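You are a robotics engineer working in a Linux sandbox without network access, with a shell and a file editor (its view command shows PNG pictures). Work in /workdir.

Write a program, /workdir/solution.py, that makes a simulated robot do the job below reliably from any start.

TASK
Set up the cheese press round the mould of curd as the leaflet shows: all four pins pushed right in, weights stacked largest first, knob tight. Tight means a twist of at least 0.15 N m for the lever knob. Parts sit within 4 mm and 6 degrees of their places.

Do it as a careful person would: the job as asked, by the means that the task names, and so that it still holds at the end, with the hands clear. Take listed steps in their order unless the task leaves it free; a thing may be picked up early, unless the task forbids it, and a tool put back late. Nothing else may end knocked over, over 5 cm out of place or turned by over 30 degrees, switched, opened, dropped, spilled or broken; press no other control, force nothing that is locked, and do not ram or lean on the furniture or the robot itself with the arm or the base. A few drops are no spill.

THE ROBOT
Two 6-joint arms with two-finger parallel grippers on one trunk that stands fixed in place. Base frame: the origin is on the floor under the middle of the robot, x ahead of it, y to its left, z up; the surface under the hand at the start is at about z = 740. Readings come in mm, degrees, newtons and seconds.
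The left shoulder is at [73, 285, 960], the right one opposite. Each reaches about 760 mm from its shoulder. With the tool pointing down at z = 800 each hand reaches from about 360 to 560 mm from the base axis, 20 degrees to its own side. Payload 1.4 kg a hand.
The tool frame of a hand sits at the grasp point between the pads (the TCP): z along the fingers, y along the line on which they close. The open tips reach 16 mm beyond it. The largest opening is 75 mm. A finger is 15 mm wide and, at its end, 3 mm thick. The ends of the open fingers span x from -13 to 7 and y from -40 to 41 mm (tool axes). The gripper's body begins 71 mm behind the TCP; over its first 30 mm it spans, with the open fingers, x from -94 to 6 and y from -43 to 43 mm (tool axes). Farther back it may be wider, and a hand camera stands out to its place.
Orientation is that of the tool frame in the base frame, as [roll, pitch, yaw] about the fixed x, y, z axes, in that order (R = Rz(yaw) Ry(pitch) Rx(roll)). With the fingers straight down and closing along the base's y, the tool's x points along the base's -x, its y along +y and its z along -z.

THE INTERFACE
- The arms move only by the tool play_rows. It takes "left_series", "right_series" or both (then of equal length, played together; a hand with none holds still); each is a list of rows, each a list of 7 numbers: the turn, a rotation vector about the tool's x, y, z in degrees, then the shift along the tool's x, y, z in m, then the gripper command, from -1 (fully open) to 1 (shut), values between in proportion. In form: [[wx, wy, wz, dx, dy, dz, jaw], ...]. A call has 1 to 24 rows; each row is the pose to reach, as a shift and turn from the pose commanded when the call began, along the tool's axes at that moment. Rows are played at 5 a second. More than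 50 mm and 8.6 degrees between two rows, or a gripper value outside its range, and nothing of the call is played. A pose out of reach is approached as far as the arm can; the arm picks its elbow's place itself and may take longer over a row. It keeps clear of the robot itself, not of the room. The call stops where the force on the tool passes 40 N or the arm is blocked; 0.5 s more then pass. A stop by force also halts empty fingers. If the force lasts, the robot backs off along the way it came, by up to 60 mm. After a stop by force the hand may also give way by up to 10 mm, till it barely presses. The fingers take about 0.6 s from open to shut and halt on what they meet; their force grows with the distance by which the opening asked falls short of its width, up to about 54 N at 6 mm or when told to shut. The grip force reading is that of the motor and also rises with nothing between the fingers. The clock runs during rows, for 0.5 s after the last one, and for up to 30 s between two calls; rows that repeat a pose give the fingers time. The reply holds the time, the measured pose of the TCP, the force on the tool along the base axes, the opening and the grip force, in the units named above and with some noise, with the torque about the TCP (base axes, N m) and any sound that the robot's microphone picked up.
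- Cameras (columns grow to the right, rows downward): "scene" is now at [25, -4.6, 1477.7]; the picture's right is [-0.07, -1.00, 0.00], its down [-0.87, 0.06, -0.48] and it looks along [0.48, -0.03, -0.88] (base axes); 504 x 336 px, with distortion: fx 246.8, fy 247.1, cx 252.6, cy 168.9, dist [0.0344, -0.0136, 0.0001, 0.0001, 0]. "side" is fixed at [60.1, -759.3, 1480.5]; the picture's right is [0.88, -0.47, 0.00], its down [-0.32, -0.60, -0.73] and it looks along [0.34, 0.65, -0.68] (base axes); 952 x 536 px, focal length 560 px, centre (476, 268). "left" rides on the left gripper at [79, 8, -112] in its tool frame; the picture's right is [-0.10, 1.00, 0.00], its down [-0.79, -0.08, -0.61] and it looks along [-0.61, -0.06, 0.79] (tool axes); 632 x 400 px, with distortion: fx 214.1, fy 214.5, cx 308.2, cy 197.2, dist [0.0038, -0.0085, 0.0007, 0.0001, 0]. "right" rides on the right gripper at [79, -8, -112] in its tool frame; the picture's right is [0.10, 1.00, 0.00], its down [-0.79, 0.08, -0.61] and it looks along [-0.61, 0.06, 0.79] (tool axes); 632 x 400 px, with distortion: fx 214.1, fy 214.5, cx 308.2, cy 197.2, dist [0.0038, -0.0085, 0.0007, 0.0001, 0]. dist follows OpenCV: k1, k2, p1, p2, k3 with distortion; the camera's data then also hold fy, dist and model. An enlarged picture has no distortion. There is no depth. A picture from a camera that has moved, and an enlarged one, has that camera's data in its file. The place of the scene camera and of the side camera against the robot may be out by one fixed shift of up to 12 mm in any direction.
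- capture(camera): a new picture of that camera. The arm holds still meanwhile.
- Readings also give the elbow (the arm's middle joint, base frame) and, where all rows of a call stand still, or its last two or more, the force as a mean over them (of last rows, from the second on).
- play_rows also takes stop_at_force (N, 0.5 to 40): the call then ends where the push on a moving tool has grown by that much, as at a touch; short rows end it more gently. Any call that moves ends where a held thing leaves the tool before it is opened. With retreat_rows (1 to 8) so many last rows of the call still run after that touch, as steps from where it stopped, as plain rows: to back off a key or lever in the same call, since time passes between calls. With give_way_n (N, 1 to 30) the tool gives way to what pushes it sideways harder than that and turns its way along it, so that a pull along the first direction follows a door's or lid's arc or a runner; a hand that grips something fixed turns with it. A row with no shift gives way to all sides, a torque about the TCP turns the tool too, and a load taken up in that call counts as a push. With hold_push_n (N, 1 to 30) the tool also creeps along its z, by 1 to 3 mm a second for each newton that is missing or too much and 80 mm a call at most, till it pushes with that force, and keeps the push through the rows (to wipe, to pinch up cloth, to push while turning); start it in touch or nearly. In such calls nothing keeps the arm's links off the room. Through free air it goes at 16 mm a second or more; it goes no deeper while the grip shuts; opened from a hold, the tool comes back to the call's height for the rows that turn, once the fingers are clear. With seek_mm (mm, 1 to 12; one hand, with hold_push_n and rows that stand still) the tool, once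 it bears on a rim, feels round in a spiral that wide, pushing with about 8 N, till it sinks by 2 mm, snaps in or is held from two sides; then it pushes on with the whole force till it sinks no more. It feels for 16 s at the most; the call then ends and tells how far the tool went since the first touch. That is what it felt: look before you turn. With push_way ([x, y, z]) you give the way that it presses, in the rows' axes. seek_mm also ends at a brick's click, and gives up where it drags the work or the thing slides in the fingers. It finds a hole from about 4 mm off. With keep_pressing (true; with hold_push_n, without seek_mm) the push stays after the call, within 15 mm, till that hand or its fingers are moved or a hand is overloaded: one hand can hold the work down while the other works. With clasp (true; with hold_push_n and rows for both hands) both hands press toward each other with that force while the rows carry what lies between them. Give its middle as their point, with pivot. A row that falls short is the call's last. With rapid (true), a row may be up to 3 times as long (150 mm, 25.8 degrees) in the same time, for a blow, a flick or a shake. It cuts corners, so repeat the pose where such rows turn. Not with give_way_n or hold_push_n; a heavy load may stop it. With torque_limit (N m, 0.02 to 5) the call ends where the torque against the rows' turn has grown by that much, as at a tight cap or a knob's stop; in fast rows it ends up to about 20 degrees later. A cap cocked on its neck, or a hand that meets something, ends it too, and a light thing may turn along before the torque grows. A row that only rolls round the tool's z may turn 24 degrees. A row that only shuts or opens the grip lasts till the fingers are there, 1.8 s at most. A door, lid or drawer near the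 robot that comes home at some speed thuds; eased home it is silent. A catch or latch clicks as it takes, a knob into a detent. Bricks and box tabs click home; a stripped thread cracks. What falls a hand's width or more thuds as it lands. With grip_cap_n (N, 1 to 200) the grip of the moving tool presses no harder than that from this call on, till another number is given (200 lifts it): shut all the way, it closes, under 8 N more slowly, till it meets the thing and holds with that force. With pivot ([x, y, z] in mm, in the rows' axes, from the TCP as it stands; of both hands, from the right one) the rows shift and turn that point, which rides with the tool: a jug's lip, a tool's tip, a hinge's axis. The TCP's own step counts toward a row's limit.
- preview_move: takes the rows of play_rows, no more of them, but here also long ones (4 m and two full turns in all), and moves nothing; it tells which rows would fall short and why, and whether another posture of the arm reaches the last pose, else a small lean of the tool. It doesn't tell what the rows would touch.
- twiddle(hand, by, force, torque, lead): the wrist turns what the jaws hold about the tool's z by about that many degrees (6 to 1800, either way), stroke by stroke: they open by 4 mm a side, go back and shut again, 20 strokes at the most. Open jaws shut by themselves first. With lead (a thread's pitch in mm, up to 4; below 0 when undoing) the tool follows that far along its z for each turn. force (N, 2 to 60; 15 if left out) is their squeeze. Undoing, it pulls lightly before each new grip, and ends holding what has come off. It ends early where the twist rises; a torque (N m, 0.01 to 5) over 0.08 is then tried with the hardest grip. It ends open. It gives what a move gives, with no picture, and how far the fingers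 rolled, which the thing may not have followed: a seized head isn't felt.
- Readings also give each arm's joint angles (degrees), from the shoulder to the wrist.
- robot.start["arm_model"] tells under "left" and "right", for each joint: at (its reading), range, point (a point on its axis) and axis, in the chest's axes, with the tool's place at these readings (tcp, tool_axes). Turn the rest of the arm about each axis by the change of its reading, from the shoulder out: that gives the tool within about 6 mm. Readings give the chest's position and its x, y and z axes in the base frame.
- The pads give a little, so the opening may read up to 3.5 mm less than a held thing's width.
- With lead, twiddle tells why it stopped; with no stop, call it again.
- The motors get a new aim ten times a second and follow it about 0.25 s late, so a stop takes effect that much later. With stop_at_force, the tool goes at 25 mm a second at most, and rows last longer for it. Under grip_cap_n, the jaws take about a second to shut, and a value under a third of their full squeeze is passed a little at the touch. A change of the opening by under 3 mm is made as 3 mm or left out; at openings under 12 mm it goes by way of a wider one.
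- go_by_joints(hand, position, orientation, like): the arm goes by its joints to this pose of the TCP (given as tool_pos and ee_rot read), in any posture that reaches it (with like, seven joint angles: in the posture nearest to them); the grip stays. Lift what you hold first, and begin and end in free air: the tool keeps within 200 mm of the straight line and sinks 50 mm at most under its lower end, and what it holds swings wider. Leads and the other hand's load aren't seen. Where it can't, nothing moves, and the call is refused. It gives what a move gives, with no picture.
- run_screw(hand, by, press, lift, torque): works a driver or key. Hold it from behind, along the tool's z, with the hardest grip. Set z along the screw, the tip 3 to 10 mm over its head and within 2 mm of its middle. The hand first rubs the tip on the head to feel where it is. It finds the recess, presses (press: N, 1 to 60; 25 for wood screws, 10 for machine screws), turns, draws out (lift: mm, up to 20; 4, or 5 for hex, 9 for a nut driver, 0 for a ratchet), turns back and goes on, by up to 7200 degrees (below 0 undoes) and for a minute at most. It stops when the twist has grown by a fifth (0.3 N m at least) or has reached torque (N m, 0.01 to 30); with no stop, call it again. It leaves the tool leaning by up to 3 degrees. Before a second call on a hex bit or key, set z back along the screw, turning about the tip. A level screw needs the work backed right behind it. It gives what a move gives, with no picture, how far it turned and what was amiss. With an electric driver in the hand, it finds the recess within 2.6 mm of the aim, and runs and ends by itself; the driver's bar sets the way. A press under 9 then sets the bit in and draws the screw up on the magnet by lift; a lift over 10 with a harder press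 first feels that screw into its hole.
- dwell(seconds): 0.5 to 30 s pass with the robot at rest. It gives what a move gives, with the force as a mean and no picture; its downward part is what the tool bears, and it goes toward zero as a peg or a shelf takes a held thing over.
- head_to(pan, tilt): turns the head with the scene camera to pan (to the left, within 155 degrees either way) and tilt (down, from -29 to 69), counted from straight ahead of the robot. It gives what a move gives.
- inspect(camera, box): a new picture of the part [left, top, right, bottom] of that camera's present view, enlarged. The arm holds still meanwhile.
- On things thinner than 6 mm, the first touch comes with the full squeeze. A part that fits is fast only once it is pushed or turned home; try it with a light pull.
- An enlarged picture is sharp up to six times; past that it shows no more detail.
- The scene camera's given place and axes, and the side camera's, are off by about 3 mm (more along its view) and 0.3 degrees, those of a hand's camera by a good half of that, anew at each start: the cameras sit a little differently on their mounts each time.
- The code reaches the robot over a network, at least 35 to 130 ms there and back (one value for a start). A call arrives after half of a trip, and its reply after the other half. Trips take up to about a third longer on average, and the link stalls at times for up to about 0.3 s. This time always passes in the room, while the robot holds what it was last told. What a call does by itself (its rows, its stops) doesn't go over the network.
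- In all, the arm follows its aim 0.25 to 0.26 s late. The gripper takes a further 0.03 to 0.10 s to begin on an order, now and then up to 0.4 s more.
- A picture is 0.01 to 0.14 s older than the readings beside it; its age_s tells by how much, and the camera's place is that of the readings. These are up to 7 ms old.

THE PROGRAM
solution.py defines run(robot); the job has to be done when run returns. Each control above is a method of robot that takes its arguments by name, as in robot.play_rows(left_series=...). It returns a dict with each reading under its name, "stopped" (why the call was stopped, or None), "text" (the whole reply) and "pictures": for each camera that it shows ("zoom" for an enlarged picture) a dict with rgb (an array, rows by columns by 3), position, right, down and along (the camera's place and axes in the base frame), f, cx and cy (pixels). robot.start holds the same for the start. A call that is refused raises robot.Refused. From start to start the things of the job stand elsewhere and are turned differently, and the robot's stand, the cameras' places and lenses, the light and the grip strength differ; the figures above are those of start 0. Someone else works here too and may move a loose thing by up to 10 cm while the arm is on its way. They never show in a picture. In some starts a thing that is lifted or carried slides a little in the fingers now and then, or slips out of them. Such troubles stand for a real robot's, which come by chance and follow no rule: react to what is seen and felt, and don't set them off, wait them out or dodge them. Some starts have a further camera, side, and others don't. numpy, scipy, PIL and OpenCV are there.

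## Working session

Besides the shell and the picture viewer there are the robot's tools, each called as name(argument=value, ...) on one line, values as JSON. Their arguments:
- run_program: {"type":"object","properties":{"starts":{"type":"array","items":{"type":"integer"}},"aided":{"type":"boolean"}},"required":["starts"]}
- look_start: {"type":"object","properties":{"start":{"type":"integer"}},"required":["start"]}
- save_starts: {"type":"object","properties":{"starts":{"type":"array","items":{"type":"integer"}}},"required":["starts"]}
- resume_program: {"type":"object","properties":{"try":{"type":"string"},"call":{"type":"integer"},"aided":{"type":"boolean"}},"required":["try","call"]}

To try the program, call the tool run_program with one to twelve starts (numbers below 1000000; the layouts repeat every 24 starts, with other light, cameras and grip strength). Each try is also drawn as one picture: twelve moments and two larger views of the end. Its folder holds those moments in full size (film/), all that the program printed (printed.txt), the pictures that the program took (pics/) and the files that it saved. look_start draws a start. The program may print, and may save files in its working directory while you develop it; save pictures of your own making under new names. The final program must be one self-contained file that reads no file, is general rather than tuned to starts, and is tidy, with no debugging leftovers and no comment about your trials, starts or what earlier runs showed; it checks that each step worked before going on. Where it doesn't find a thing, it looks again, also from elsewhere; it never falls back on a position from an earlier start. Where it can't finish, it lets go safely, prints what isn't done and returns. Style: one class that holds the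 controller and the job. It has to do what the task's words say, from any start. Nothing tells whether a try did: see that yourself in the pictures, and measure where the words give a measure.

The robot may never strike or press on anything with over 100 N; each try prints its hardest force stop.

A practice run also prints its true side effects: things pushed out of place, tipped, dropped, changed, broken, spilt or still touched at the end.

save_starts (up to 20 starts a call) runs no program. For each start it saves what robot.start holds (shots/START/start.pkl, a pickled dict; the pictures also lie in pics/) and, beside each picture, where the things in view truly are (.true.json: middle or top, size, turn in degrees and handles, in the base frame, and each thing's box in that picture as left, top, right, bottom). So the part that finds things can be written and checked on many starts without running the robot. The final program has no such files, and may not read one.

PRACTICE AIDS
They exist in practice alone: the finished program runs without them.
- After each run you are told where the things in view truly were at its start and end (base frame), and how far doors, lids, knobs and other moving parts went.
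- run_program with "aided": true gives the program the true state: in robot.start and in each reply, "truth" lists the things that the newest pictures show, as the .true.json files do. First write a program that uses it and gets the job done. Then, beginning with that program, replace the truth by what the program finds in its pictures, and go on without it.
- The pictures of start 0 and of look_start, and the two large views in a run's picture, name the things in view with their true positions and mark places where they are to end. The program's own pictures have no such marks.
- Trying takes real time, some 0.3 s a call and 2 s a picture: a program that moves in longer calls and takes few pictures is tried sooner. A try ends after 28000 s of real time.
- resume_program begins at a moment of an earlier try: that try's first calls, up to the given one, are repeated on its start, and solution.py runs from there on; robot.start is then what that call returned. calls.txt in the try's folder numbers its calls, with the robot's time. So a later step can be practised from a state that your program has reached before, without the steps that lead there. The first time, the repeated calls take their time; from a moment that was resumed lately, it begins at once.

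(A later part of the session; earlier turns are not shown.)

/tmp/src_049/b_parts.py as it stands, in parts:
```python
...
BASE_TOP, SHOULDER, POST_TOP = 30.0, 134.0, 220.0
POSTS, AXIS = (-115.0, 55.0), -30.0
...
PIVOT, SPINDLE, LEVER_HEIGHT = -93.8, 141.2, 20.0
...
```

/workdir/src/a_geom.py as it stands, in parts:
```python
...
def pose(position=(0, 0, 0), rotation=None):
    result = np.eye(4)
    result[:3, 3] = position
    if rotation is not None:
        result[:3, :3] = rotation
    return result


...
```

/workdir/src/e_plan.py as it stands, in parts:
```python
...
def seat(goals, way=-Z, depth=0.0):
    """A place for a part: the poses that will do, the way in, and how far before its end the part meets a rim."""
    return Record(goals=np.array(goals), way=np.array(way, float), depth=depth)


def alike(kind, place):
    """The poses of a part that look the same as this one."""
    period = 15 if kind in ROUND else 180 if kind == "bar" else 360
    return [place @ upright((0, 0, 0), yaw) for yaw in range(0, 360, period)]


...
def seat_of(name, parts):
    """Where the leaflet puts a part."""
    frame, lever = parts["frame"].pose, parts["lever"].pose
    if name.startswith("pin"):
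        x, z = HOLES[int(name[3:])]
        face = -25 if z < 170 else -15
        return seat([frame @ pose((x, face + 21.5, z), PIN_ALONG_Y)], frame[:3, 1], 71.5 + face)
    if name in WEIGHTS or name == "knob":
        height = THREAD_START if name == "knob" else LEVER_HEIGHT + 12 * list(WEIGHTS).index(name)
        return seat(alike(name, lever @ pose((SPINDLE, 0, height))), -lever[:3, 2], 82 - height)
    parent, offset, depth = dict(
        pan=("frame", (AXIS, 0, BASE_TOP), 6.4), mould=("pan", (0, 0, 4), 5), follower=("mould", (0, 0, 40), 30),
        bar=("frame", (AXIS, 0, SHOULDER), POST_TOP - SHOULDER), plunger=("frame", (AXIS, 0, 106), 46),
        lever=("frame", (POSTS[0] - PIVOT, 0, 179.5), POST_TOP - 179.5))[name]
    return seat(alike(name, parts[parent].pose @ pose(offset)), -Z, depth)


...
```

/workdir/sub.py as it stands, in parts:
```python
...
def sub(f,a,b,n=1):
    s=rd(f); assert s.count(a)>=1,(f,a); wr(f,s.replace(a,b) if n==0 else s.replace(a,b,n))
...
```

```bash
cd /workdir && for d in runs/050_start17[0-3] runs/050_start183; do echo == $d; sed -n '/state pan/,/state bar/p' $d/log.txt | grep -E 'gate|plunged|fed|rubbed|TRUE|gripped' | cut -c1-260; done
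```

```text
== runs/050_start170
[72 338] gripped pan left opening 2.0 width 3 cost 1.2 tilt 25 q [  6.  26. 111.  31.  25. -70.]
[86 400]    gate short 9.2 lat [0.1 0.5] F [-0.2 -0.4  2.3] rot [ 0.3  0.1 -0.1]
[87 404]    plunged depth 6.4 short 0.4 lat [-0.4 -1.5] F [-1.   0.   1.8] rot [ 0.2 -0.1 -0.2]
[88 406]  fed short -0.7 lat [-0.5 -1.5] F [ 2.9 -2.4 -0.2] rot [ 0.  -0.   0.3]
[93 417] look l hand [0.5 0.4 1. ] [-0.  -0.2  0. ] focus [ 1.5 -0.6 -1.7] [-0.4  0.1  0.1] TRUE [(array([-31. ,   1.2,  40. ]), 0)] est [-30.3   1.4  38.3] fram:179/0.69 pan:403/0.74
[105 464] gripped mould right opening 3.4 width 3 cost 1.1 tilt 35 q [ 54.  49.  65.  35.  14. -18.]
[117 507]    gate short 9.2 lat [ 0.  -0.3] F [0.9 0.8 1.1] rot [0.1 0.1 0.2]
[118 511]    plunged depth 5 short 0.3 lat [ 1.8 -1.1] F [ 0.7 -0.8  2.2] rot [ 0.3 -0.1  0.1]
[119 514]  fed short -0.0 lat [ 1.4 -1.5] F [0.5 0.9 3.6] rot [ 0.2 -0.2  0.1]
[125 527] look r hand [ 0.2 -0.3  2.2] [ 0.1 -0.2  0. ] focus [ 1.4  1.1 -0.4] [ 0.1  0.2 -0.1] TRUE [(array([-32.4,   1.5,  69. ]), 0)] est [-33.2   1.   68.6] fram:238/0.74 moul:343/0.72
[138 564] gripped follower left opening 32.6 width 34 cost 1.1 tilt 30 q [-1. 37. 91. 19.  1. -1.]
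[149 600]    gate short 32.7 lat [0.4 0.5] F [-1.  -0.2  1.1] rot [ 0.  -0.  -0.3]
[150 604]    plunged depth 30 short 22.8 lat [ 0.  -0.6] F [ 0.3 -0.3  2.5] rot [ 0.1 -0.1 -0.3]
[152 612]  fed short -0.7 lat [-0.6 -0.4] F [-1.8  1.   5.5] rot [-0.3 -0.1 -0.1]
[158 623] look l hand [0.5 0.8 2.5] [ 0.1 -0.2  0.1] focus [ 0.8  0.6 -0.3] [ 0.2 -0.6  0. ] TRUE [(array([-33.3,   1. ,  95. ]), 0)] est [-33.7   1.   94.7] fram:981/0.71 foll:141/0.79
== runs/050_start171
[55 276] gripped pan left opening 2.6 width 3 cost 1.4 tilt 40 q [-11.  45.  85.  12. -22.  26.]
[68 332]    gate short 7.8 lat [1.5 1.3] F [-1.5 -0.1  1.4] rot [-0.   0.2 -0.1]
[69 336]    plunged depth 6.4 short 1.7 lat [ 0.4 -0.4] F [ 0.1 -1.2  1.5] rot [-0.2 -0.  -0.1]
[70 339]  fed short -0.2 lat [ 0.8 -0.8] F [-2.   3.1  3.3] rot [-0.1  0.1  0.4]
[75 351] look l hand [ 0.1 -0.1  0.5] [ 0.  -0.1 -0.1] focus [ 1.5  0.3 -0.4] [ 0.  -0.1 -0. ] TRUE [(array([-30.5,   1.4,  40. ]), 0)] est [-31.4   1.3  39.6] fram:401/0.74 pan:449/0.62
[86 395] gripped mould right opening 4.0 width 3 cost 1.1 tilt 35 q [ 60.  52.  60.  33.   9. -12.]
[98 442]    gate short 8.5 lat [-0.3 -0.1] F [ 1.  -0.1  0.4] rot [ 0.1 -0.   0.1]
[99 447]    plunged depth 5 short -0.1 lat [ 0.5 -1.1] F [1.6 0.  2.4] rot [ 0.2 -0.2  0.2]
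[100 452]  fed short -0.3 lat [ 0.6 -1.4] F [ 2.2 -0.5  4.6] rot [ 0.2 -0.3  0.1]
[105 465] look r hand [-0.2  0.   1.4] [-0. -0. -0.] focus [ 1.3  0.7 -0.6] [ 0.1  0.1 -0.1] TRUE [(array([-31.9,   1.8,  69. ]), 0)] est [-32.5   2.1  68.4] fram:271/0.69 moul:343/0.60
[116 501] gripped follower left opening 32.8 width 34 cost 1.8 tilt 45 q [ 31.  19. 134. -16. -22.  24.]
[131 560]    gate short 33.8 lat [-0.6 -0.2] F [0.6 0.3 2.1] rot [0.  0.1 0. ]
[132 566]    plunged depth 30 short 23.9 lat [-0.3 -0.6] F [-0.4 -1.5  1.6] rot [-0.1 -0.1  0.1]
[134 574]  fed short 0.4 lat [-1.4 -1.6] F [ 0.1 -0.1  3.1] rot [-0.3 -0.3 -0. ]
[139 587] look l hand [0.8 0.1 1.1] [ 0.2 -0.3 -0. ] focus [ 0.6  0.2 -0. ] [0.2 0.  0. ] TRUE [(array([-31.5,   3.1,  95. ]), 0)] est [-32.6   2.3  95. ] fram:844/0.76 foll:122/0.75
== runs/050_start172
[62 336] gripped pan left opening 2.2 width 3 cost 1.0 tilt 30 q [-23.  43.  84.  18.   2. -11.]
[76 391]    gate short 9.2 lat [ 0.1 -0.1] F [-0.7 -0.3  2.3] rot [-0.1  0.  -0.2]
[77 394]    plunged depth 6.4 short 0.8 lat [ 0.9 -1.2] F [ 0.3 -0.1  4. ] rot [ 0.1 -0.1 -0.1]
[78 397]  fed short 0.5 lat [ 0.5 -1.7] F [1.6 0.5 4.2] rot [-0.  -0.1  0.3]
[84 409] look l hand [ 0.1 -0.1  0.8] [ 0.1 -0.1 -0.1] focus [ 1.7  0.8 -0. ] [-0.   0.1  0. ] TRUE [(array([-31.,   1.,  40.]), 0)] est [-31.4   1.1  40. ] fram:191/0.66 pan:358/0.65
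[93 438] gripped mould left opening 3.4 width 3 cost 1.2 tilt 30 q [-24.  17. 114.  26.  21. -53.]
[107 491]    gate short 8.8 lat [ 0.  -0.8] F [-0.3 -0.6  0.7] rot [ 0.  -0.3  0.2]
[108 495]    plunged depth 5 short -0.3 lat [ 1. -0.] F [-0.4  0.1  2.8] rot [ 0.2 -0.1  0.1]
[109 498]  fed short -0.7 lat [-1.1  0. ] F [ 2.  -0.9  3. ] rot [-0.2 -0.1 -0.3]
[115 511] look l hand [0.  0.2 1.5] [ 0.1 -0.2 -0.1] focus [ 0.6 -1.3 -0.5] [ 0. -0.  0.] TRUE [(array([-30.1,   1.3,  69. ]), 0)] est [-30.4   1.8  68.5] fram:351/0.64 moul:303/0.75
[123 534] gripped follower left opening 32.9 width 34 cost 1.2 tilt 35 q [ 3. 47. 75. 18. -5.  1.]
[138 588]    gate short 30.3 lat [-0.5 -0.2] F [ 0.9 -0.8  2.2] rot [ 0.1  0.3 -0. ]
[139 591]    plunged depth 30 short 24.3 lat [ 0.4 -0.6] F [ 0.5 -1.4  3.4] rot [0.1 0.  0. ]
[141 600]  fed short -0.0 lat [-0.4 -0.4] F [ 0.7 -0.2  3.9] rot [-0.3 -0.2 -0.1]
[146 610] look l hand [-0.9 -0.5 -0.2] [ 0.1  0.  -0.1] focus [-0.2 -0.6 -0.6] [ 0.  -0.2  0. ] TRUE [(array([-29.7,   0.3,  95. ]), 0)] est [-30.3   0.9  94.4] fram:891/0.71 foll:144/0.81
== runs/050_start173
[57 273] gripped pan left opening 0.9 width 3 cost 1.1 tilt 30 q [-16.  42.  86.  21.   1.  -4.]
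[69 329]    gate short 9.5 lat [ 0.2 -0.1] F [ 0.4 -0.8  1.6] rot [ 0.1  0.1 -0. ]
[70 334]    plunged depth 6.4 short 0.6 lat [ 0.3 -0.9] F [ 0.  -0.3  1.2] rot [ 0. -0.  0.]
[71 337]  fed short -0.2 lat [-0.1 -1.3] F [0.5 2.5 4.3] rot [-0.1 -0.1  0. ]
[76 348] look l hand [0.4 0.1 1.7] [-0.  -0.2  0. ] focus [1.2 0.3 0.2] [-0.  -0.1 -0. ] TRUE [(array([-30.4,   1.7,  40. ]), 0)] est [-30.7   1.2  40.2] fram:300/0.72 pan:455/0.63
[84 376] gripped mould left opening 3.8 width 3 cost 1.1 tilt 25 q [-16.  18. 113.  37.  22. -61.]
[98 440]    gate short 5.9 lat [-0.2  0.8] F [ 0.9 -1.9  0.2] rot [ 0.2 -0.1  0. ]
[99 444]    plunged depth 5 short 0.6 lat [-0.2 -0.1] F [-0.7  0.   1.4] rot [ 0.1 -0.2  0.1]
[100 447]  fed short -0.1 lat [0.3 0.1] F [-0.9 -0.3  2.4] rot [-0.   0.   0.2]
[105 461] look l hand [0.3 0.5 1.4] [-0.1 -0.1  0. ] focus [ 0.5  0.  -0.4] [-0.2 -0.1  0.1] TRUE [(array([-30.8,   2.6,  69. ]), 0)] est [-30.9   2.2  68.6] fram:381/0.60 moul:320/0.69
[114 490] gripped follower left opening 32.8 width 34 cost 1.0 tilt 25 q [15. 42. 81. 31. -0. -2.]
[127 544]    gate short 32.8 lat [-0.3  1.5] F [-0.7  0.8  2.5] rot [-0.1  0.3 -0.1]
[128 548]    plunged depth 30 short 23.0 lat [-0.  -0.6] F [1.3 0.6 2.4] rot [ 0.  -0.   0.1]
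[130 558]  fed short -0.6 lat [-0.3 -1.3] F [0.8 0.  5.5] rot [-0.2 -0.4  0.1]
[135 571] look l hand [-0.4  0.1  1.8] [-0.  -0.1  0. ] focus [0.4 0.3 0.6] [ 0.1 -0.6 -0. ] TRUE [(array([-30.8,   2.6,  95. ]), 0)] est [-31.5   1.8  95.6] fram:995/0.64 foll:146/0.79
== runs/050_start183
[117 555] gripped pan left opening 1.4 width 3 cost 1.1 tilt 35 q [ -2.  45.  83.  18.   9. -16.]
[129 599]    gate short 8.2 lat [0.8 0.6] F [-1.5  1.   2. ] rot [ 0.1  0.  -0.1]
[130 602]    plunged depth 6.4 short 0.7 lat [ 0.5 -0.1] F [ 0.4 -1.5  2.6] rot [ 0.1 -0.1 -0.1]
[131 604]  fed short -0.3 lat [-0.7 -1.3] F [0.4 0.  2.5] rot [-0.2 -0.3  0.1]
[136 614] look l hand [0.7 0.3 2.1] [-0.1 -0.1  0.1] focus [ 1.2 -0.2  0. ] [-0.1  0.   0. ] TRUE [(array([-31.3,   0.2,  40. ]), 0)] est [-31.2   0.7  40. ] fram:309/0.73 pan:425/0.56
[150 650] gripped mould right opening 3.6 width 3 cost 1.2 tilt 35 q [ 51.  51.  60.  32.  15. -20.]
[163 696]    gate short 6.0 lat [-1.1  1.8] F [-1.3 -1.4  0.3] rot [-0.1  0.4 -0.2]
[164 700]    plunged depth 5 short 0.3 lat [ 0.6 -0.3] F [ 0.7 -0.1  1.2] rot [ 0.1  0.2 -0.2]
[165 703]  fed short -1.4 lat [ 0.2 -1.1] F [4.9 3.1 1.5] rot [-0.  -0.1 -0.1]
[170 713] look r hand [0.  0.5 1.7] [ 0.1 -0.1  0. ] focus [ 1.3  0.8 -0.4] [0.3 0.1 0. ] TRUE [(array([-33.1,   1.1,  69. ]), 0)] est [-33.    1.2  68.6] fram:233/0.75 moul:327/0.69
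[181 743] gripped follower left opening 32.4 width 34 cost 1.6 tilt 45 q [ 14.  30. 116. -11. -11.   7.]
[193 794]    gate short 33.4 lat [-0.3 -0.3] F [-0.2 -0.7  2.6] rot [-0.2 -0.2 -0.1]
[194 799]    plunged depth 30 short 23.1 lat [-0.7 -1.3] F [ 0.5 -1.4  2.5] rot [-0.2 -0.3 -0.1]
[196 807]  fed short 0.1 lat [-0.9 -1.5] F [ 1.9 -1.5  5.2] rot [-0.2 -0.2  0.1]
[202 821] look l hand [ 0.1 -0.   2.1] [ 0.  -0.2  0. ] focus [ 1.3  0.7 -0. ] [ 0.1 -0.1  0. ] TRUE [(array([-34.4,   0.7,  95. ]), 0)] est [-34.6   0.5  95. ] fram:848/0.69 foll:121/0.76
```

```bash
cd /workdir && cp -r src /tmp/src_050 && python - <<'E'
from sub import *
sub(P,'''        pan=("frame", (AXIS, 0, BASE_TOP), 6.4), mould=("pan", (0, 0, 4), 5), follower=("mould", (0, 0, 40), 30),
        bar=("frame", (AXIS, 0, SHOULDER), POST_TOP - SHOULDER), plunger=("frame", (AXIS, 0, 106), 46),
        lever=("frame", (POSTS[0] - PIVOT, 0, 179.5), POST_TOP - 179.5))[name]
    return seat(alike(name, parts[parent].pose @ pose(offset)), -Z, depth)
''','''        pan=(frame, (AXIS, 0, BASE_TOP), 6.4), mould=(frame, (AXIS, 0, BASE_TOP + 4), 5),
        follower=(parts["mould"].pose, (0, 0, 40), 30), bar=(frame, (AXIS, 0, SHOULDER), POST_TOP - SHOULDER),
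        plunger=(frame, (AXIS, 0, 106), 46), lever=(frame, (POSTS[0] - PIVOT, 0, 179.5), POST_TOP - 179.5))[name]
    return seat(alike(name, parent @ pose(offset)), -Z, depth)
''',1)
E
grep -n "parent" src/e_plan.py; cat src/a_geom.py src/c_vision.py
```

```text
371:    parent, offset, depth = dict(
375:    return seat(alike(name, parent @ pose(offset)), -Z, depth)
"""Sets up a lever cheese press with two soft arms.

The parts are known by their shapes. Their outlines are fitted to the pictures of the head's camera to lay
out the table, and to those of the hands' cameras to tell where a hand and what it holds truly are.
Lengths are in mm, poses are 4 x 4 matrices in the base frame, angles are in degrees unless said otherwise.
"""
import contextlib
import functools
import itertools
from types import SimpleNamespace as Record

import cv2
import numpy as np
from scipy.ndimage import distance_transform_edt
from scipy.sparse.csgraph import dijkstra
from scipy.spatial import ConvexHull
from scipy.spatial.transform import Rotation

X, Y, Z = np.eye(3)
TABLE = 740.0
Trouble = RuntimeError  # raised where a step has gone wrong and is to be taken up anew


# ---------------------------------------------------------------------------------------------- poses

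def unit(v):
    return v / (np.linalg.norm(v, axis=-1, keepdims=True) + 1e-12)


def turn(vector):
    """The matrix of a rotation vector given in degrees."""
    return cv2.Rodrigues(np.radians(np.asarray(vector, float)))[0]


def turn_of(matrix):
    return Rotation.from_matrix(matrix[:3, :3]).as_rotvec(degrees=True)


def pose(position=(0, 0, 0), rotation=None):
    result = np.eye(4)
    result[:3, 3] = position
    if rotation is not None:
        result[:3, :3] = rotation
    return result


def upright(position, yaw=0.0):
    return pose(position, turn(Z * yaw))


def inverse(a):
    return pose(-a[:3, :3].T @ a[:3, 3], a[:3, :3].T)


def carry(a, points):
    return np.asarray(points, float) @ a[:3, :3].T + a[:3, 3]


def shifted(a, by):
    return pose(a[:3, 3] + by, a[:3, :3])


def about(centre, vector):
    """The motion that turns by a rotation vector about a point."""
    rotation = turn(vector)
    return pose(centre - rotation @ centre, rotation)


def between(a, b, share):
    return pose(a[:3, 3] + share * (b[:3, 3] - a[:3, 3]), turn(share * turn_of(b @ inverse(a))) @ a[:3, :3])


def apart(a, b):
    """The distance and the angle between two poses."""
    return np.linalg.norm(a[:3, 3] - b[:3, 3]), np.linalg.norm(turn_of(a @ inverse(b)))


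def bearing(vector):
    return np.degrees(np.arctan2(vector[1], vector[0]))


def wrap(angle, period=360.0):
    return (angle + period / 2) % period - period / 2


def angle_between(a, b):
    return np.degrees(np.arccos(np.clip(unit(a) @ unit(b), -1, 1)))


# --------------------------------------------------------------------------------------------- shapes

# Colours are given against the table's: brightness, red over blue and green over both, in logarithms.
COLOURS = dict(table=(0, 0, 0), room=(0.2, 0.4, 0.03), wood=(0, 0.6, 0.04), brown=(-0.3, 0.57, -0.14),
               white=(0, 0.35, 0), steel=(0.15, 0.17, -0.03), black=(-0.45, 0.06, -0.05),
               red=(-0.2, 0.7, -0.42), green=(-0.2, 0.04, 0.33), yellow=(0.12, 0.62, 0.16),
               shiny=(0.15, 0.17, -0.03))
COLOUR = {name: index for index, name in enumerate(COLOURS)}


def hull(corners, colour="black"):
    planes = np.unique(ConvexHull(corners).equations.round(6), axis=0)
    return Record(planes=planes, corners=np.asarray(corners, float), colour=COLOUR[colour], straight=False, rounded=0)


def block(x, y, z, colour="black", rounded=0.0):
    """A box by its spans; a single number is a width about zero."""
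    spans = [sorted(s) if np.ndim(s) else [-s / 2, s / 2] for s in (x, y, z)]
    planes = np.array([[*(sign * axis), -sign * span[sign > 0]]
                       for axis, span in zip(np.eye(3), spans) for sign in (-1, 1)])
    return Record(planes=planes, corners=np.array(list(itertools.product(*spans)), float),
                  colour=COLOUR[colour], straight=True, rounded=rounded)


def rod(radius, span, colour="black", at=(0, 0, 0), axis=Z, rounded=(0, 0)):
    """A cylinder along an axis through a point; the rims of its two ends may be rounded."""
    side = Y if axis[0] else X
    frame = pose(at, np.c_[side, np.cross(axis, side), axis])
    corners = carry(frame, [turn(Z * angle) @ (radius, 0, z) for angle in range(0, 360, 18) for z in span])
    return Record(planes=None, radius=radius, span=span, frame=frame, back=inverse(frame), rounded=rounded,
                  corners=corners, colour=COLOUR[colour])


def piece_distance(piece, points):
    if piece.planes is not None:
        over = piece.planes[:, :3] @ points.T + piece.planes[:, 3:]
        if not piece.straight:
            return over.max(0)
    else:
        x, y, z = piece.back[:3, :3] @ points.T + piece.back[:3, 3:]
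        over = np.array([np.sqrt(x * x + y * y) - piece.radius, np.maximum(piece.span[0] - z, z - piece.span[1])])
    return np.sqrt((np.maximum(over, 0) ** 2).sum(0)) + np.minimum(over.max(0), 0)


def distance(form, points):
    """The signed distance of points from a shape, in the shape's own axes."""
    result = np.min([piece_distance(piece, points) for piece in form.pieces], axis=0)
    for cut in form.cuts:
        result = np.maximum(result, -piece_distance(cut, points))
    return result


def piece_crossing(piece, origin, rays):
    """Where rays enter and leave a convex piece; they miss it where entering comes later."""
    if piece.planes is not None:
        rate = piece.planes[:, :3] @ rays.T + 1e-12
        at = -(piece.planes @ np.r_[origin, 1])[:, None] / rate
        return np.where(rate < 0, at, -np.inf).max(0), np.where(rate > 0, at, np.inf).min(0)
    start, way = carry(piece.back, origin), piece.back[:3, :3] @ rays.T + 1e-12
    square, along = (way[:2] ** 2).sum(0), start[:2] @ way[:2]
    gap = along ** 2 - square * (start[:2] @ start[:2] - piece.radius ** 2)
    root = np.sqrt(np.maximum(gap, 0))
    ends = (np.array(piece.span)[:, None] - start[2]) / way[2]
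    enter, leave = np.maximum((-along - root) / square, ends.min(0)), np.minimum((root - along) / square, ends.max(0))
    return np.where(gap > 0, enter, np.inf), leave


def cast(things, origin, rays):
    """How far each unit ray goes, and the colour that it meets."""
    reach = np.where(rays[:, 2] < -0.05, (TABLE - origin[2]) / np.minimum(rays[:, 2], -0.05), 1e4)
    colour = np.where(reach < 1e4, COLOUR["table"], COLOUR["room"])
    reach = np.full(len(rays), 1e4)
    for thing in things:
        form, start, way = thing.form, carry(inverse(thing.pose), origin), rays @ thing.pose[:3, :3]
        toward = form.centre - start
        near = np.flatnonzero(toward @ toward - (way @ toward) ** 2 < form.radius ** 2)
        if not len(near):
            continue
        way = way[near]
        gaps = [piece_crossing(cut, start, way) for cut in form.cuts]
        for piece in form.pieces:
            enter, leave = piece_crossing(piece, start, way)
            for gap_in, gap_out in gaps:
                enter = np.where((gap_in <= enter) & (enter < gap_out), gap_out, enter)
            first = (enter < leave) & (enter > 0) & (enter < reach[near])
            reach[near[first]], colour[near[first]] = enter[first], piece.colour
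    return reach, colour


def steps(low, high, spacing):
    count = max(1, round((high - low) / spacing))
    return low + (np.arange(count) + 0.5) * (high - low) / count


def piece_edges(piece, spacing):
    """Points on a piece's edges, each with the edge's direction, its two faces' normals and its rounding."""
    rows = []
    if piece.planes is None:
        axes = piece.frame[:3, :3]
        for end, rounded, face in zip(piece.span, piece.rounded, (-Z, Z)):
            for angle in steps(0, 2 * np.pi, min(spacing / piece.radius, 0.3)):
                out = np.array([np.cos(angle), np.sin(angle), 0])
                rows.append(np.r_[carry(piece.frame, out * piece.radius + Z * end), axes @ np.cross(Z, out),
                                  axes @ out, axes @ face, rounded])
    else:
        touching = np.abs(piece.corners @ piece.planes[:, :3].T + piece.planes[:, 3]) < 1e-2
        for i, j in itertools.combinations(range(len(piece.planes)), 2):
            ends, faces = piece.corners[touching[:, i] & touching[:, j]], piece.planes[[i, j], :3]
            if len(ends) == 2 and faces[0] @ faces[1] < 0.8:
                way, length = unit(ends[1] - ends[0]), np.linalg.norm(ends[1] - ends[0])
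                rows += [np.r_[ends[0] + along * way, way, *faces, piece.rounded] for along in steps(0, length, spacing)]
    return np.array(rows, float).reshape(-1, 13)


def shape(pieces, cuts=(), rims=(), spacing=1.5):
    """A solid made of pieces less cuts, with points along its true edges; rims add only their edges.

    It is searched for by the colours of its first two pieces.
    """
    form = Record(pieces=list(pieces), cuts=list(cuts), spacing=spacing, colours={piece.colour for piece in pieces[:2]})
    corners = np.vstack([piece.corners for piece in pieces])
    form.low, form.high = corners.min(0), corners.max(0)
    form.centre, form.radius = (form.low + form.high) / 2, np.linalg.norm(form.high - form.low) / 2
    rows = np.vstack([piece_edges(piece, spacing) for piece in [*pieces, *cuts, *rims]])
    filled = sum(distance(form, rows[:, :3] + 0.2 * (i * rows[:, 6:9] + j * rows[:, 9:12])) < 0
                 for i in (-1, 1) for j in (-1, 1))
    rows[filled != 1, 12] = 0
    form.edges = rows[filled % 2 == 1]
    return form


def outline(form, eye):
    """A shape's edges as seen from the eye: points as if sharp, points as rounded, and directions."""
    sharp, tangent, rounded = form.edges[:, :3], form.edges[:, 3:6], form.edges[:, 12:]
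    corner = form.edges[:, 6:9] + form.edges[:, 9:12]
    grazing = unit(np.cross(sharp - eye, tangent))
    lean = (grazing * corner).sum(1, keepdims=True)
    bulge = np.where(np.abs(lean) > 1, grazing * np.sign(lean), unit(corner))
    rows = [np.c_[sharp, sharp + rounded * (bulge - corner), tangent][((np.abs(lean) > 1) | (rounded < 2))[:, 0]]]
    for piece in form.pieces:
        if piece.planes is None:
            local, axes = carry(piece.back, eye), piece.frame[:3, :3]
            spread = np.arccos(min(piece.radius / (np.hypot(*local[:2]) + 1e-9), 1))
            heights = steps(piece.span[0] + piece.rounded[0], piece.span[1] - piece.rounded[1], form.spacing)
            for angle in np.arctan2(local[1], local[0]) + np.array([-spread, spread]):
                out = np.array([np.cos(angle), np.sin(angle), 0])
                line = carry(piece.frame, out * piece.radius + np.outer(heights, Z))
                line = line[np.abs(distance(form, line + 0.2 * axes @ out) - 0.2) < 0.1]
                rows.append(np.c_[line, line, np.tile(axes[:, 2], (len(line), 1))])
    return np.split(np.vstack(rows), 3, axis=1)


# --------------------------------------------------------------------------------------------- vision

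FEATURES = np.array([[0.25, 0.25, 0.25], [0.7, 0.0, -0.7], [-0.5, 1.0, -0.5]])


def contrast_table():
    """For each pair of colours, the way in which the features must change from one to the other, if known."""
    values = np.array(list(COLOURS.values()), float)
    change = values[None] - values[:, None]
    dark = np.arange(len(values)) == COLOUR["black"]
    change[..., 0] *= np.where(dark[None] | dark[:, None], 1.0, 0.15)
    shiny, woods = COLOUR["shiny"], [COLOUR["wood"], COLOUR["brown"]]
    change[woods, shiny, 0], change[shiny, woods, 0] = 0.7, -0.7
    return np.where(np.linalg.norm(change, axis=-1, keepdims=True) > 0.3, unit(change), 0.0)


CONTRAST = contrast_table()


def make_view(picture):
    rgb = picture["rgb"].astype(np.float32)
    axes = Rotation.from_matrix(np.c_[picture["right"], picture["down"], picture["along"]]).as_matrix()
    return Record(pose=pose(picture["position"], axes), rgb=rgb, size=np.array(rgb.shape[1::-1]), slopes={},
                  focal=np.array([picture["f"], picture.get("fy", picture["f"])]),
                  middle=np.array([picture["cx"], picture["cy"]]) - 0.5, bend=picture.get("dist", np.zeros(5)))


def project(view, points):
    """Pixels and depths of points."""
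    local = carry(inverse(view.pose), points)
    flat = np.clip(local[..., :2] / np.maximum(local[..., 2:], 1.0), -2, 2)
    square = np.minimum((flat ** 2).sum(-1, keepdims=True), 3.4)
    flat = flat * (1 + view.bend[0] * square + view.bend[1] * square ** 2) \
        + 2 * flat * (flat @ view.bend[[3, 2]])[..., None] + square * view.bend[[3, 2]]
    return flat * view.focal + view.middle, local[..., 2]


def zoom_box(view, points, least):
    """The part of a view that shows the points, no smaller than a share of it."""
    pixels = project(view, points)[0]
    low, high = pixels.min(0), pixels.max(0)
    half = view.size / 2 * np.clip(((high - low + 16) / view.size).max(), least, 1)
    middle = np.clip((low + high) / 2, half, view.size - half)
    return [int(value) for value in np.r_[middle - half, middle + half]]


def slopes(view, blur):
    """The picture's slopes along its columns and rows, in features and relative to its brightness."""
    if blur not in view.slopes:
        smooth = cv2.GaussianBlur(view.rgb, (0, 0), blur)
        level = cv2.GaussianBlur(view.rgb.mean(2), (0, 0), 2.5 * blur)[..., None] + 25
        features = smooth @ FEATURES.T.astype(np.float32)
        view.slopes[blur] = [cv2.Sobel(features, cv2.CV_32F, *way) * (blur + 0.5) * 0.3 / level
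                             for way in ((1, 0), (0, 1))]
    return view.slopes[blur]


def response(view, edges, pixels, blur):
    """How strongly the picture shows each edge at each of its pixels (edges by trials by 2)."""
    grid = pixels.astype(np.float32)
    across, down = [cv2.remap(image, grid, None, cv2.INTER_LINEAR) for image in slopes(view, blur)]
    change = across * edges.normal[:, None, :1] + down * edges.normal[:, None, 1:]
    along = down * edges.normal[:, None, :1] - across * edges.normal[:, None, 1:]
    known = edges.contrast.any(1)[:, None]
    strength = np.where(known, (change * edges.contrast[:, None]).sum(2), 0.7 * np.linalg.norm(change, axis=2))
    return np.maximum(strength - 0.5 * np.linalg.norm(along, axis=2), 0)


def visible_edges(view, things, screens, gap=3.0):
    """Points on the things' edges that the view should show, about gap pixels apart."""
    eye, rows = view.pose[:3, 3], []
    for index, thing in enumerate(things):
        sharp, own, tangents = outline(thing.form, carry(inverse(thing.pose), eye))
        points, ways = carry(thing.pose, sharp), tangents @ thing.pose[:3, :3].T
        pixels, depth = project(view, points)
        length = np.linalg.norm(project(view, points + ways * thing.form.spacing)[0] - pixels, axis=1)
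        keep = (depth > 20) & (pixels > 3).all(1) & (pixels < view.size - 4).all(1)
        keep &= (np.arange(len(own)) * 0.618 % 1 < length / gap) & (length * depth > 0.2 * view.focal[0])
        rows.append(np.c_[own, tangents, points, ways, depth, np.full(len(own), index)][keep])
    rows = np.vstack(rows)
    sight = rows[:, 6:9] - eye
    span = np.linalg.norm(sight, axis=1)
    aside = unit(np.cross(sight, rows[:, 9:12])) * (1.2 * rows[:, 12:13] / view.focal[0])
    reach, colour = cast([*things, *screens], eye, unit(np.vstack([sight, sight - aside, sight + aside])))
    reach, colour = reach.reshape(3, -1), colour.reshape(3, -1)
    keep = (reach[0] > span - 1.5 - 2.5 * np.sqrt(np.linalg.norm(aside, axis=1))) & (reach.min(0) > span - 15)
    edges = Record(own=rows[keep, :3], tangent=rows[keep, 3:6], owner=rows[keep, 13].astype(int),
                   contrast=CONTRAST[colour[1, keep], colour[2, keep]])
    place_edges(view, things, edges)
    return edges


def place_edges(view, things, edges):
    poses = np.array([thing.pose for thing in things])[edges.owner]
    edges.point = np.einsum("nij,nj->ni", poses[:, :3, :3], edges.own) + poses[:, :3, 3]
    ways = np.einsum("nij,nj->ni", poses[:, :3, :3], edges.tangent)
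    edges.pixel, edges.depth = project(view, edges.point)
    along = unit(project(view, edges.point + 0.3 * ways)[0] - edges.pixel)
    edges.normal = np.c_[-along[:, 1], along[:, 0]]


def among(thing, things):
    return any(thing is other for other in things)


def freedom(members, centre, turns, shifts, axes=np.eye(3)):
    """Lets things or views move together; turns and shifts say how far that is likely, about or along each axis."""
    spread = np.diag(np.r_[np.broadcast_to(turns, 3), np.broadcast_to(shifts, 3)].astype(float))
    return Record(members=members, centre=np.array(centre, float),
                  modes=np.kron(np.eye(2), axes) @ spread[:, spread.any(0)])


def pixel_rates(view, things, edges, freedoms):
    """How the edges' pixels move with each mode of each freedom (edges by 2 by modes)."""
    local = carry(inverse(view.pose), edges.point)
    lens = np.zeros((len(local), 2, 3))
    lens[:, 0, 0], lens[:, 1, 1], lens[:, :, 2] = 1, 1, -local[:, :2] / local[:, 2:]
    lens = lens * (view.focal / local[:, 2:])[..., None] @ view.pose[:3, :3].T
    blocks = []
    for free in freedoms:
        moves = np.array([among(item, free.members) for item in [*things, view]], float)
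        arm = (edges.point - free.centre)[:, None]
        motion = np.cross(np.radians(free.modes[:3].T)[None], arm) + free.modes[3:].T
        blocks.append(lens @ motion.transpose(0, 2, 1) * (moves[edges.owner] - moves[-1])[:, None, None])
    return np.concatenate(blocks, axis=2)


def apply_step(freedoms, step):
    for free in freedoms:
        twist, step = free.modes @ step[:free.modes.shape[1]], step[free.modes.shape[1]:]
        motion = shifted(about(free.centre, twist[:3]), twist[3:])
        for member in free.members:
            member.pose = motion @ member.pose


def rough_step(view, things, screens, freedoms):
    """The move within the freedoms that lays the edges best on the picture, by ever narrower random trials."""
    edges = visible_edges(view, things, screens, gap=6.0)
    size = sum(free.modes.shape[1] for free in freedoms)
    keep = pixel_rates(view, things, edges, freedoms).any((1, 2))
    if keep.sum() < 8:
        return np.zeros(size)
    keep &= np.arange(len(keep)) * 0.382 % 1 < 260 / keep.sum()
    edges = Record(**{name: values[keep] for name, values in vars(edges).items()})
    rates = pixel_rates(view, things, edges, freedoms).astype(np.float32)
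    power, ways = np.linalg.eigh(np.einsum("nai,naj->ij", rates, rates) / len(rates))
    rng, trials = np.random.default_rng(0), np.zeros((1, size))
    for blur, count, reach in ((3.0, 1500, np.inf), (3.0, 500, 4.0), (1.5, 500, 2.5), (1.5, 400, 1.2)):
        spread = ways * np.minimum(reach / np.sqrt(np.maximum(power, 1e-9)), 1.2 if reach == np.inf else 0.5)
        fresh = trials[rng.integers(len(trials), size=count)] + rng.normal(size=(count, size)) @ spread.T
        trials = np.vstack([trials, fresh])
        strength = response(view, edges, edges.pixel[:, None] + (rates @ trials.T).transpose(0, 2, 1), blur)
        score = (strength / (strength + 0.1)).mean(0) - 0.002 * (trials ** 2).sum(1)
        trials = trials[np.argsort(-score)[:12]]
    return trials[0]


def edge_peaks(view, edges, width):
    """The four likeliest places of each edge along its normal, with their weights."""
    offsets = np.arange(-width, width + 0.1, 0.5)
    strength = response(view, edges, edges.pixel[:, None] + offsets[:, None] * edges.normal[:, None], 0.7)
    before, here, after = strength[:, :-2], strength[:, 1:-1], strength[:, 2:]
    weight = np.where((here > before) & (here >= after) & (here > 0.02), here ** 2 / (here ** 2 + 0.005), 0)
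    place = offsets[1:-1] + 0.25 * (after - before) / np.maximum(2 * here - before - after, 1e-6)
    best = np.argsort(-weight, axis=1)[:, :4]
    return np.take_along_axis(place, best, 1), np.take_along_axis(weight, best, 1)


def fit(views, things, freedoms, screens=(), rough=0, widths=(8, 4, 2.5)):
    """Moves things and views within their freedoms till the edges lie on the pictures.

    The first few freedoms, as many as rough says, are searched widely one by one before all are refined together.
    Gives each thing the number of its edge points in view and the share of them that the pictures bear out,
    and returns the covariance of the modes.
    """
    size = sum(free.modes.shape[1] for free in freedoms)
    total, firmness = np.zeros(size), np.eye(size)
    for free, first in zip(freedoms[:rough], np.cumsum([0] + [free.modes.shape[1] for free in freedoms])):
        step = rough_step(views[0], things, screens, [free])
        apply_step([free], step)
        total[first:first + len(step)] = step
    for width in widths:
        seen = [(view, visible_edges(view, things, screens)) for view in views]
        seen = [(view, edges) for view, edges in seen if len(edges.owner)]
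        if not seen:
            for thing in things:
                thing.seen, thing.support = 0, 0.0
            return firmness
        rates = np.vstack([np.einsum("na,nai->ni", edges.normal, pixel_rates(view, things, edges, freedoms))
                           for view, edges in seen])
        place, weight = map(np.vstack, zip(*[edge_peaks(view, edges, width) for view, edges in seen]))
        step = np.zeros(size)
        for spread in np.geomspace(width / 2, max(width / 6, 0.6), 10):
            miss = place - (rates @ step)[:, None]
            share = weight * np.exp(-0.5 * (miss / spread) ** 2)
            share /= (share.sum(1, keepdims=True) + 0.15) * 4 * spread ** 2
            firmness = rates.T @ (rates * share.sum(1, keepdims=True)) + np.eye(size)
            step += np.linalg.solve(firmness, rates.T @ (share * miss).sum(1) - total - step)
        apply_step(freedoms, step)
        total += step
    owner = np.concatenate([edges.owner for _, edges in seen])
    borne = (weight * (np.abs(place - (rates @ step)[:, None]) < 1.0)).max(1)
    for index, thing in enumerate(things):
        thing.seen = int((owner == index).sum())
        thing.support = borne[owner == index].sum() / max(thing.seen, 1)
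    return np.linalg.inv(firmness)
```

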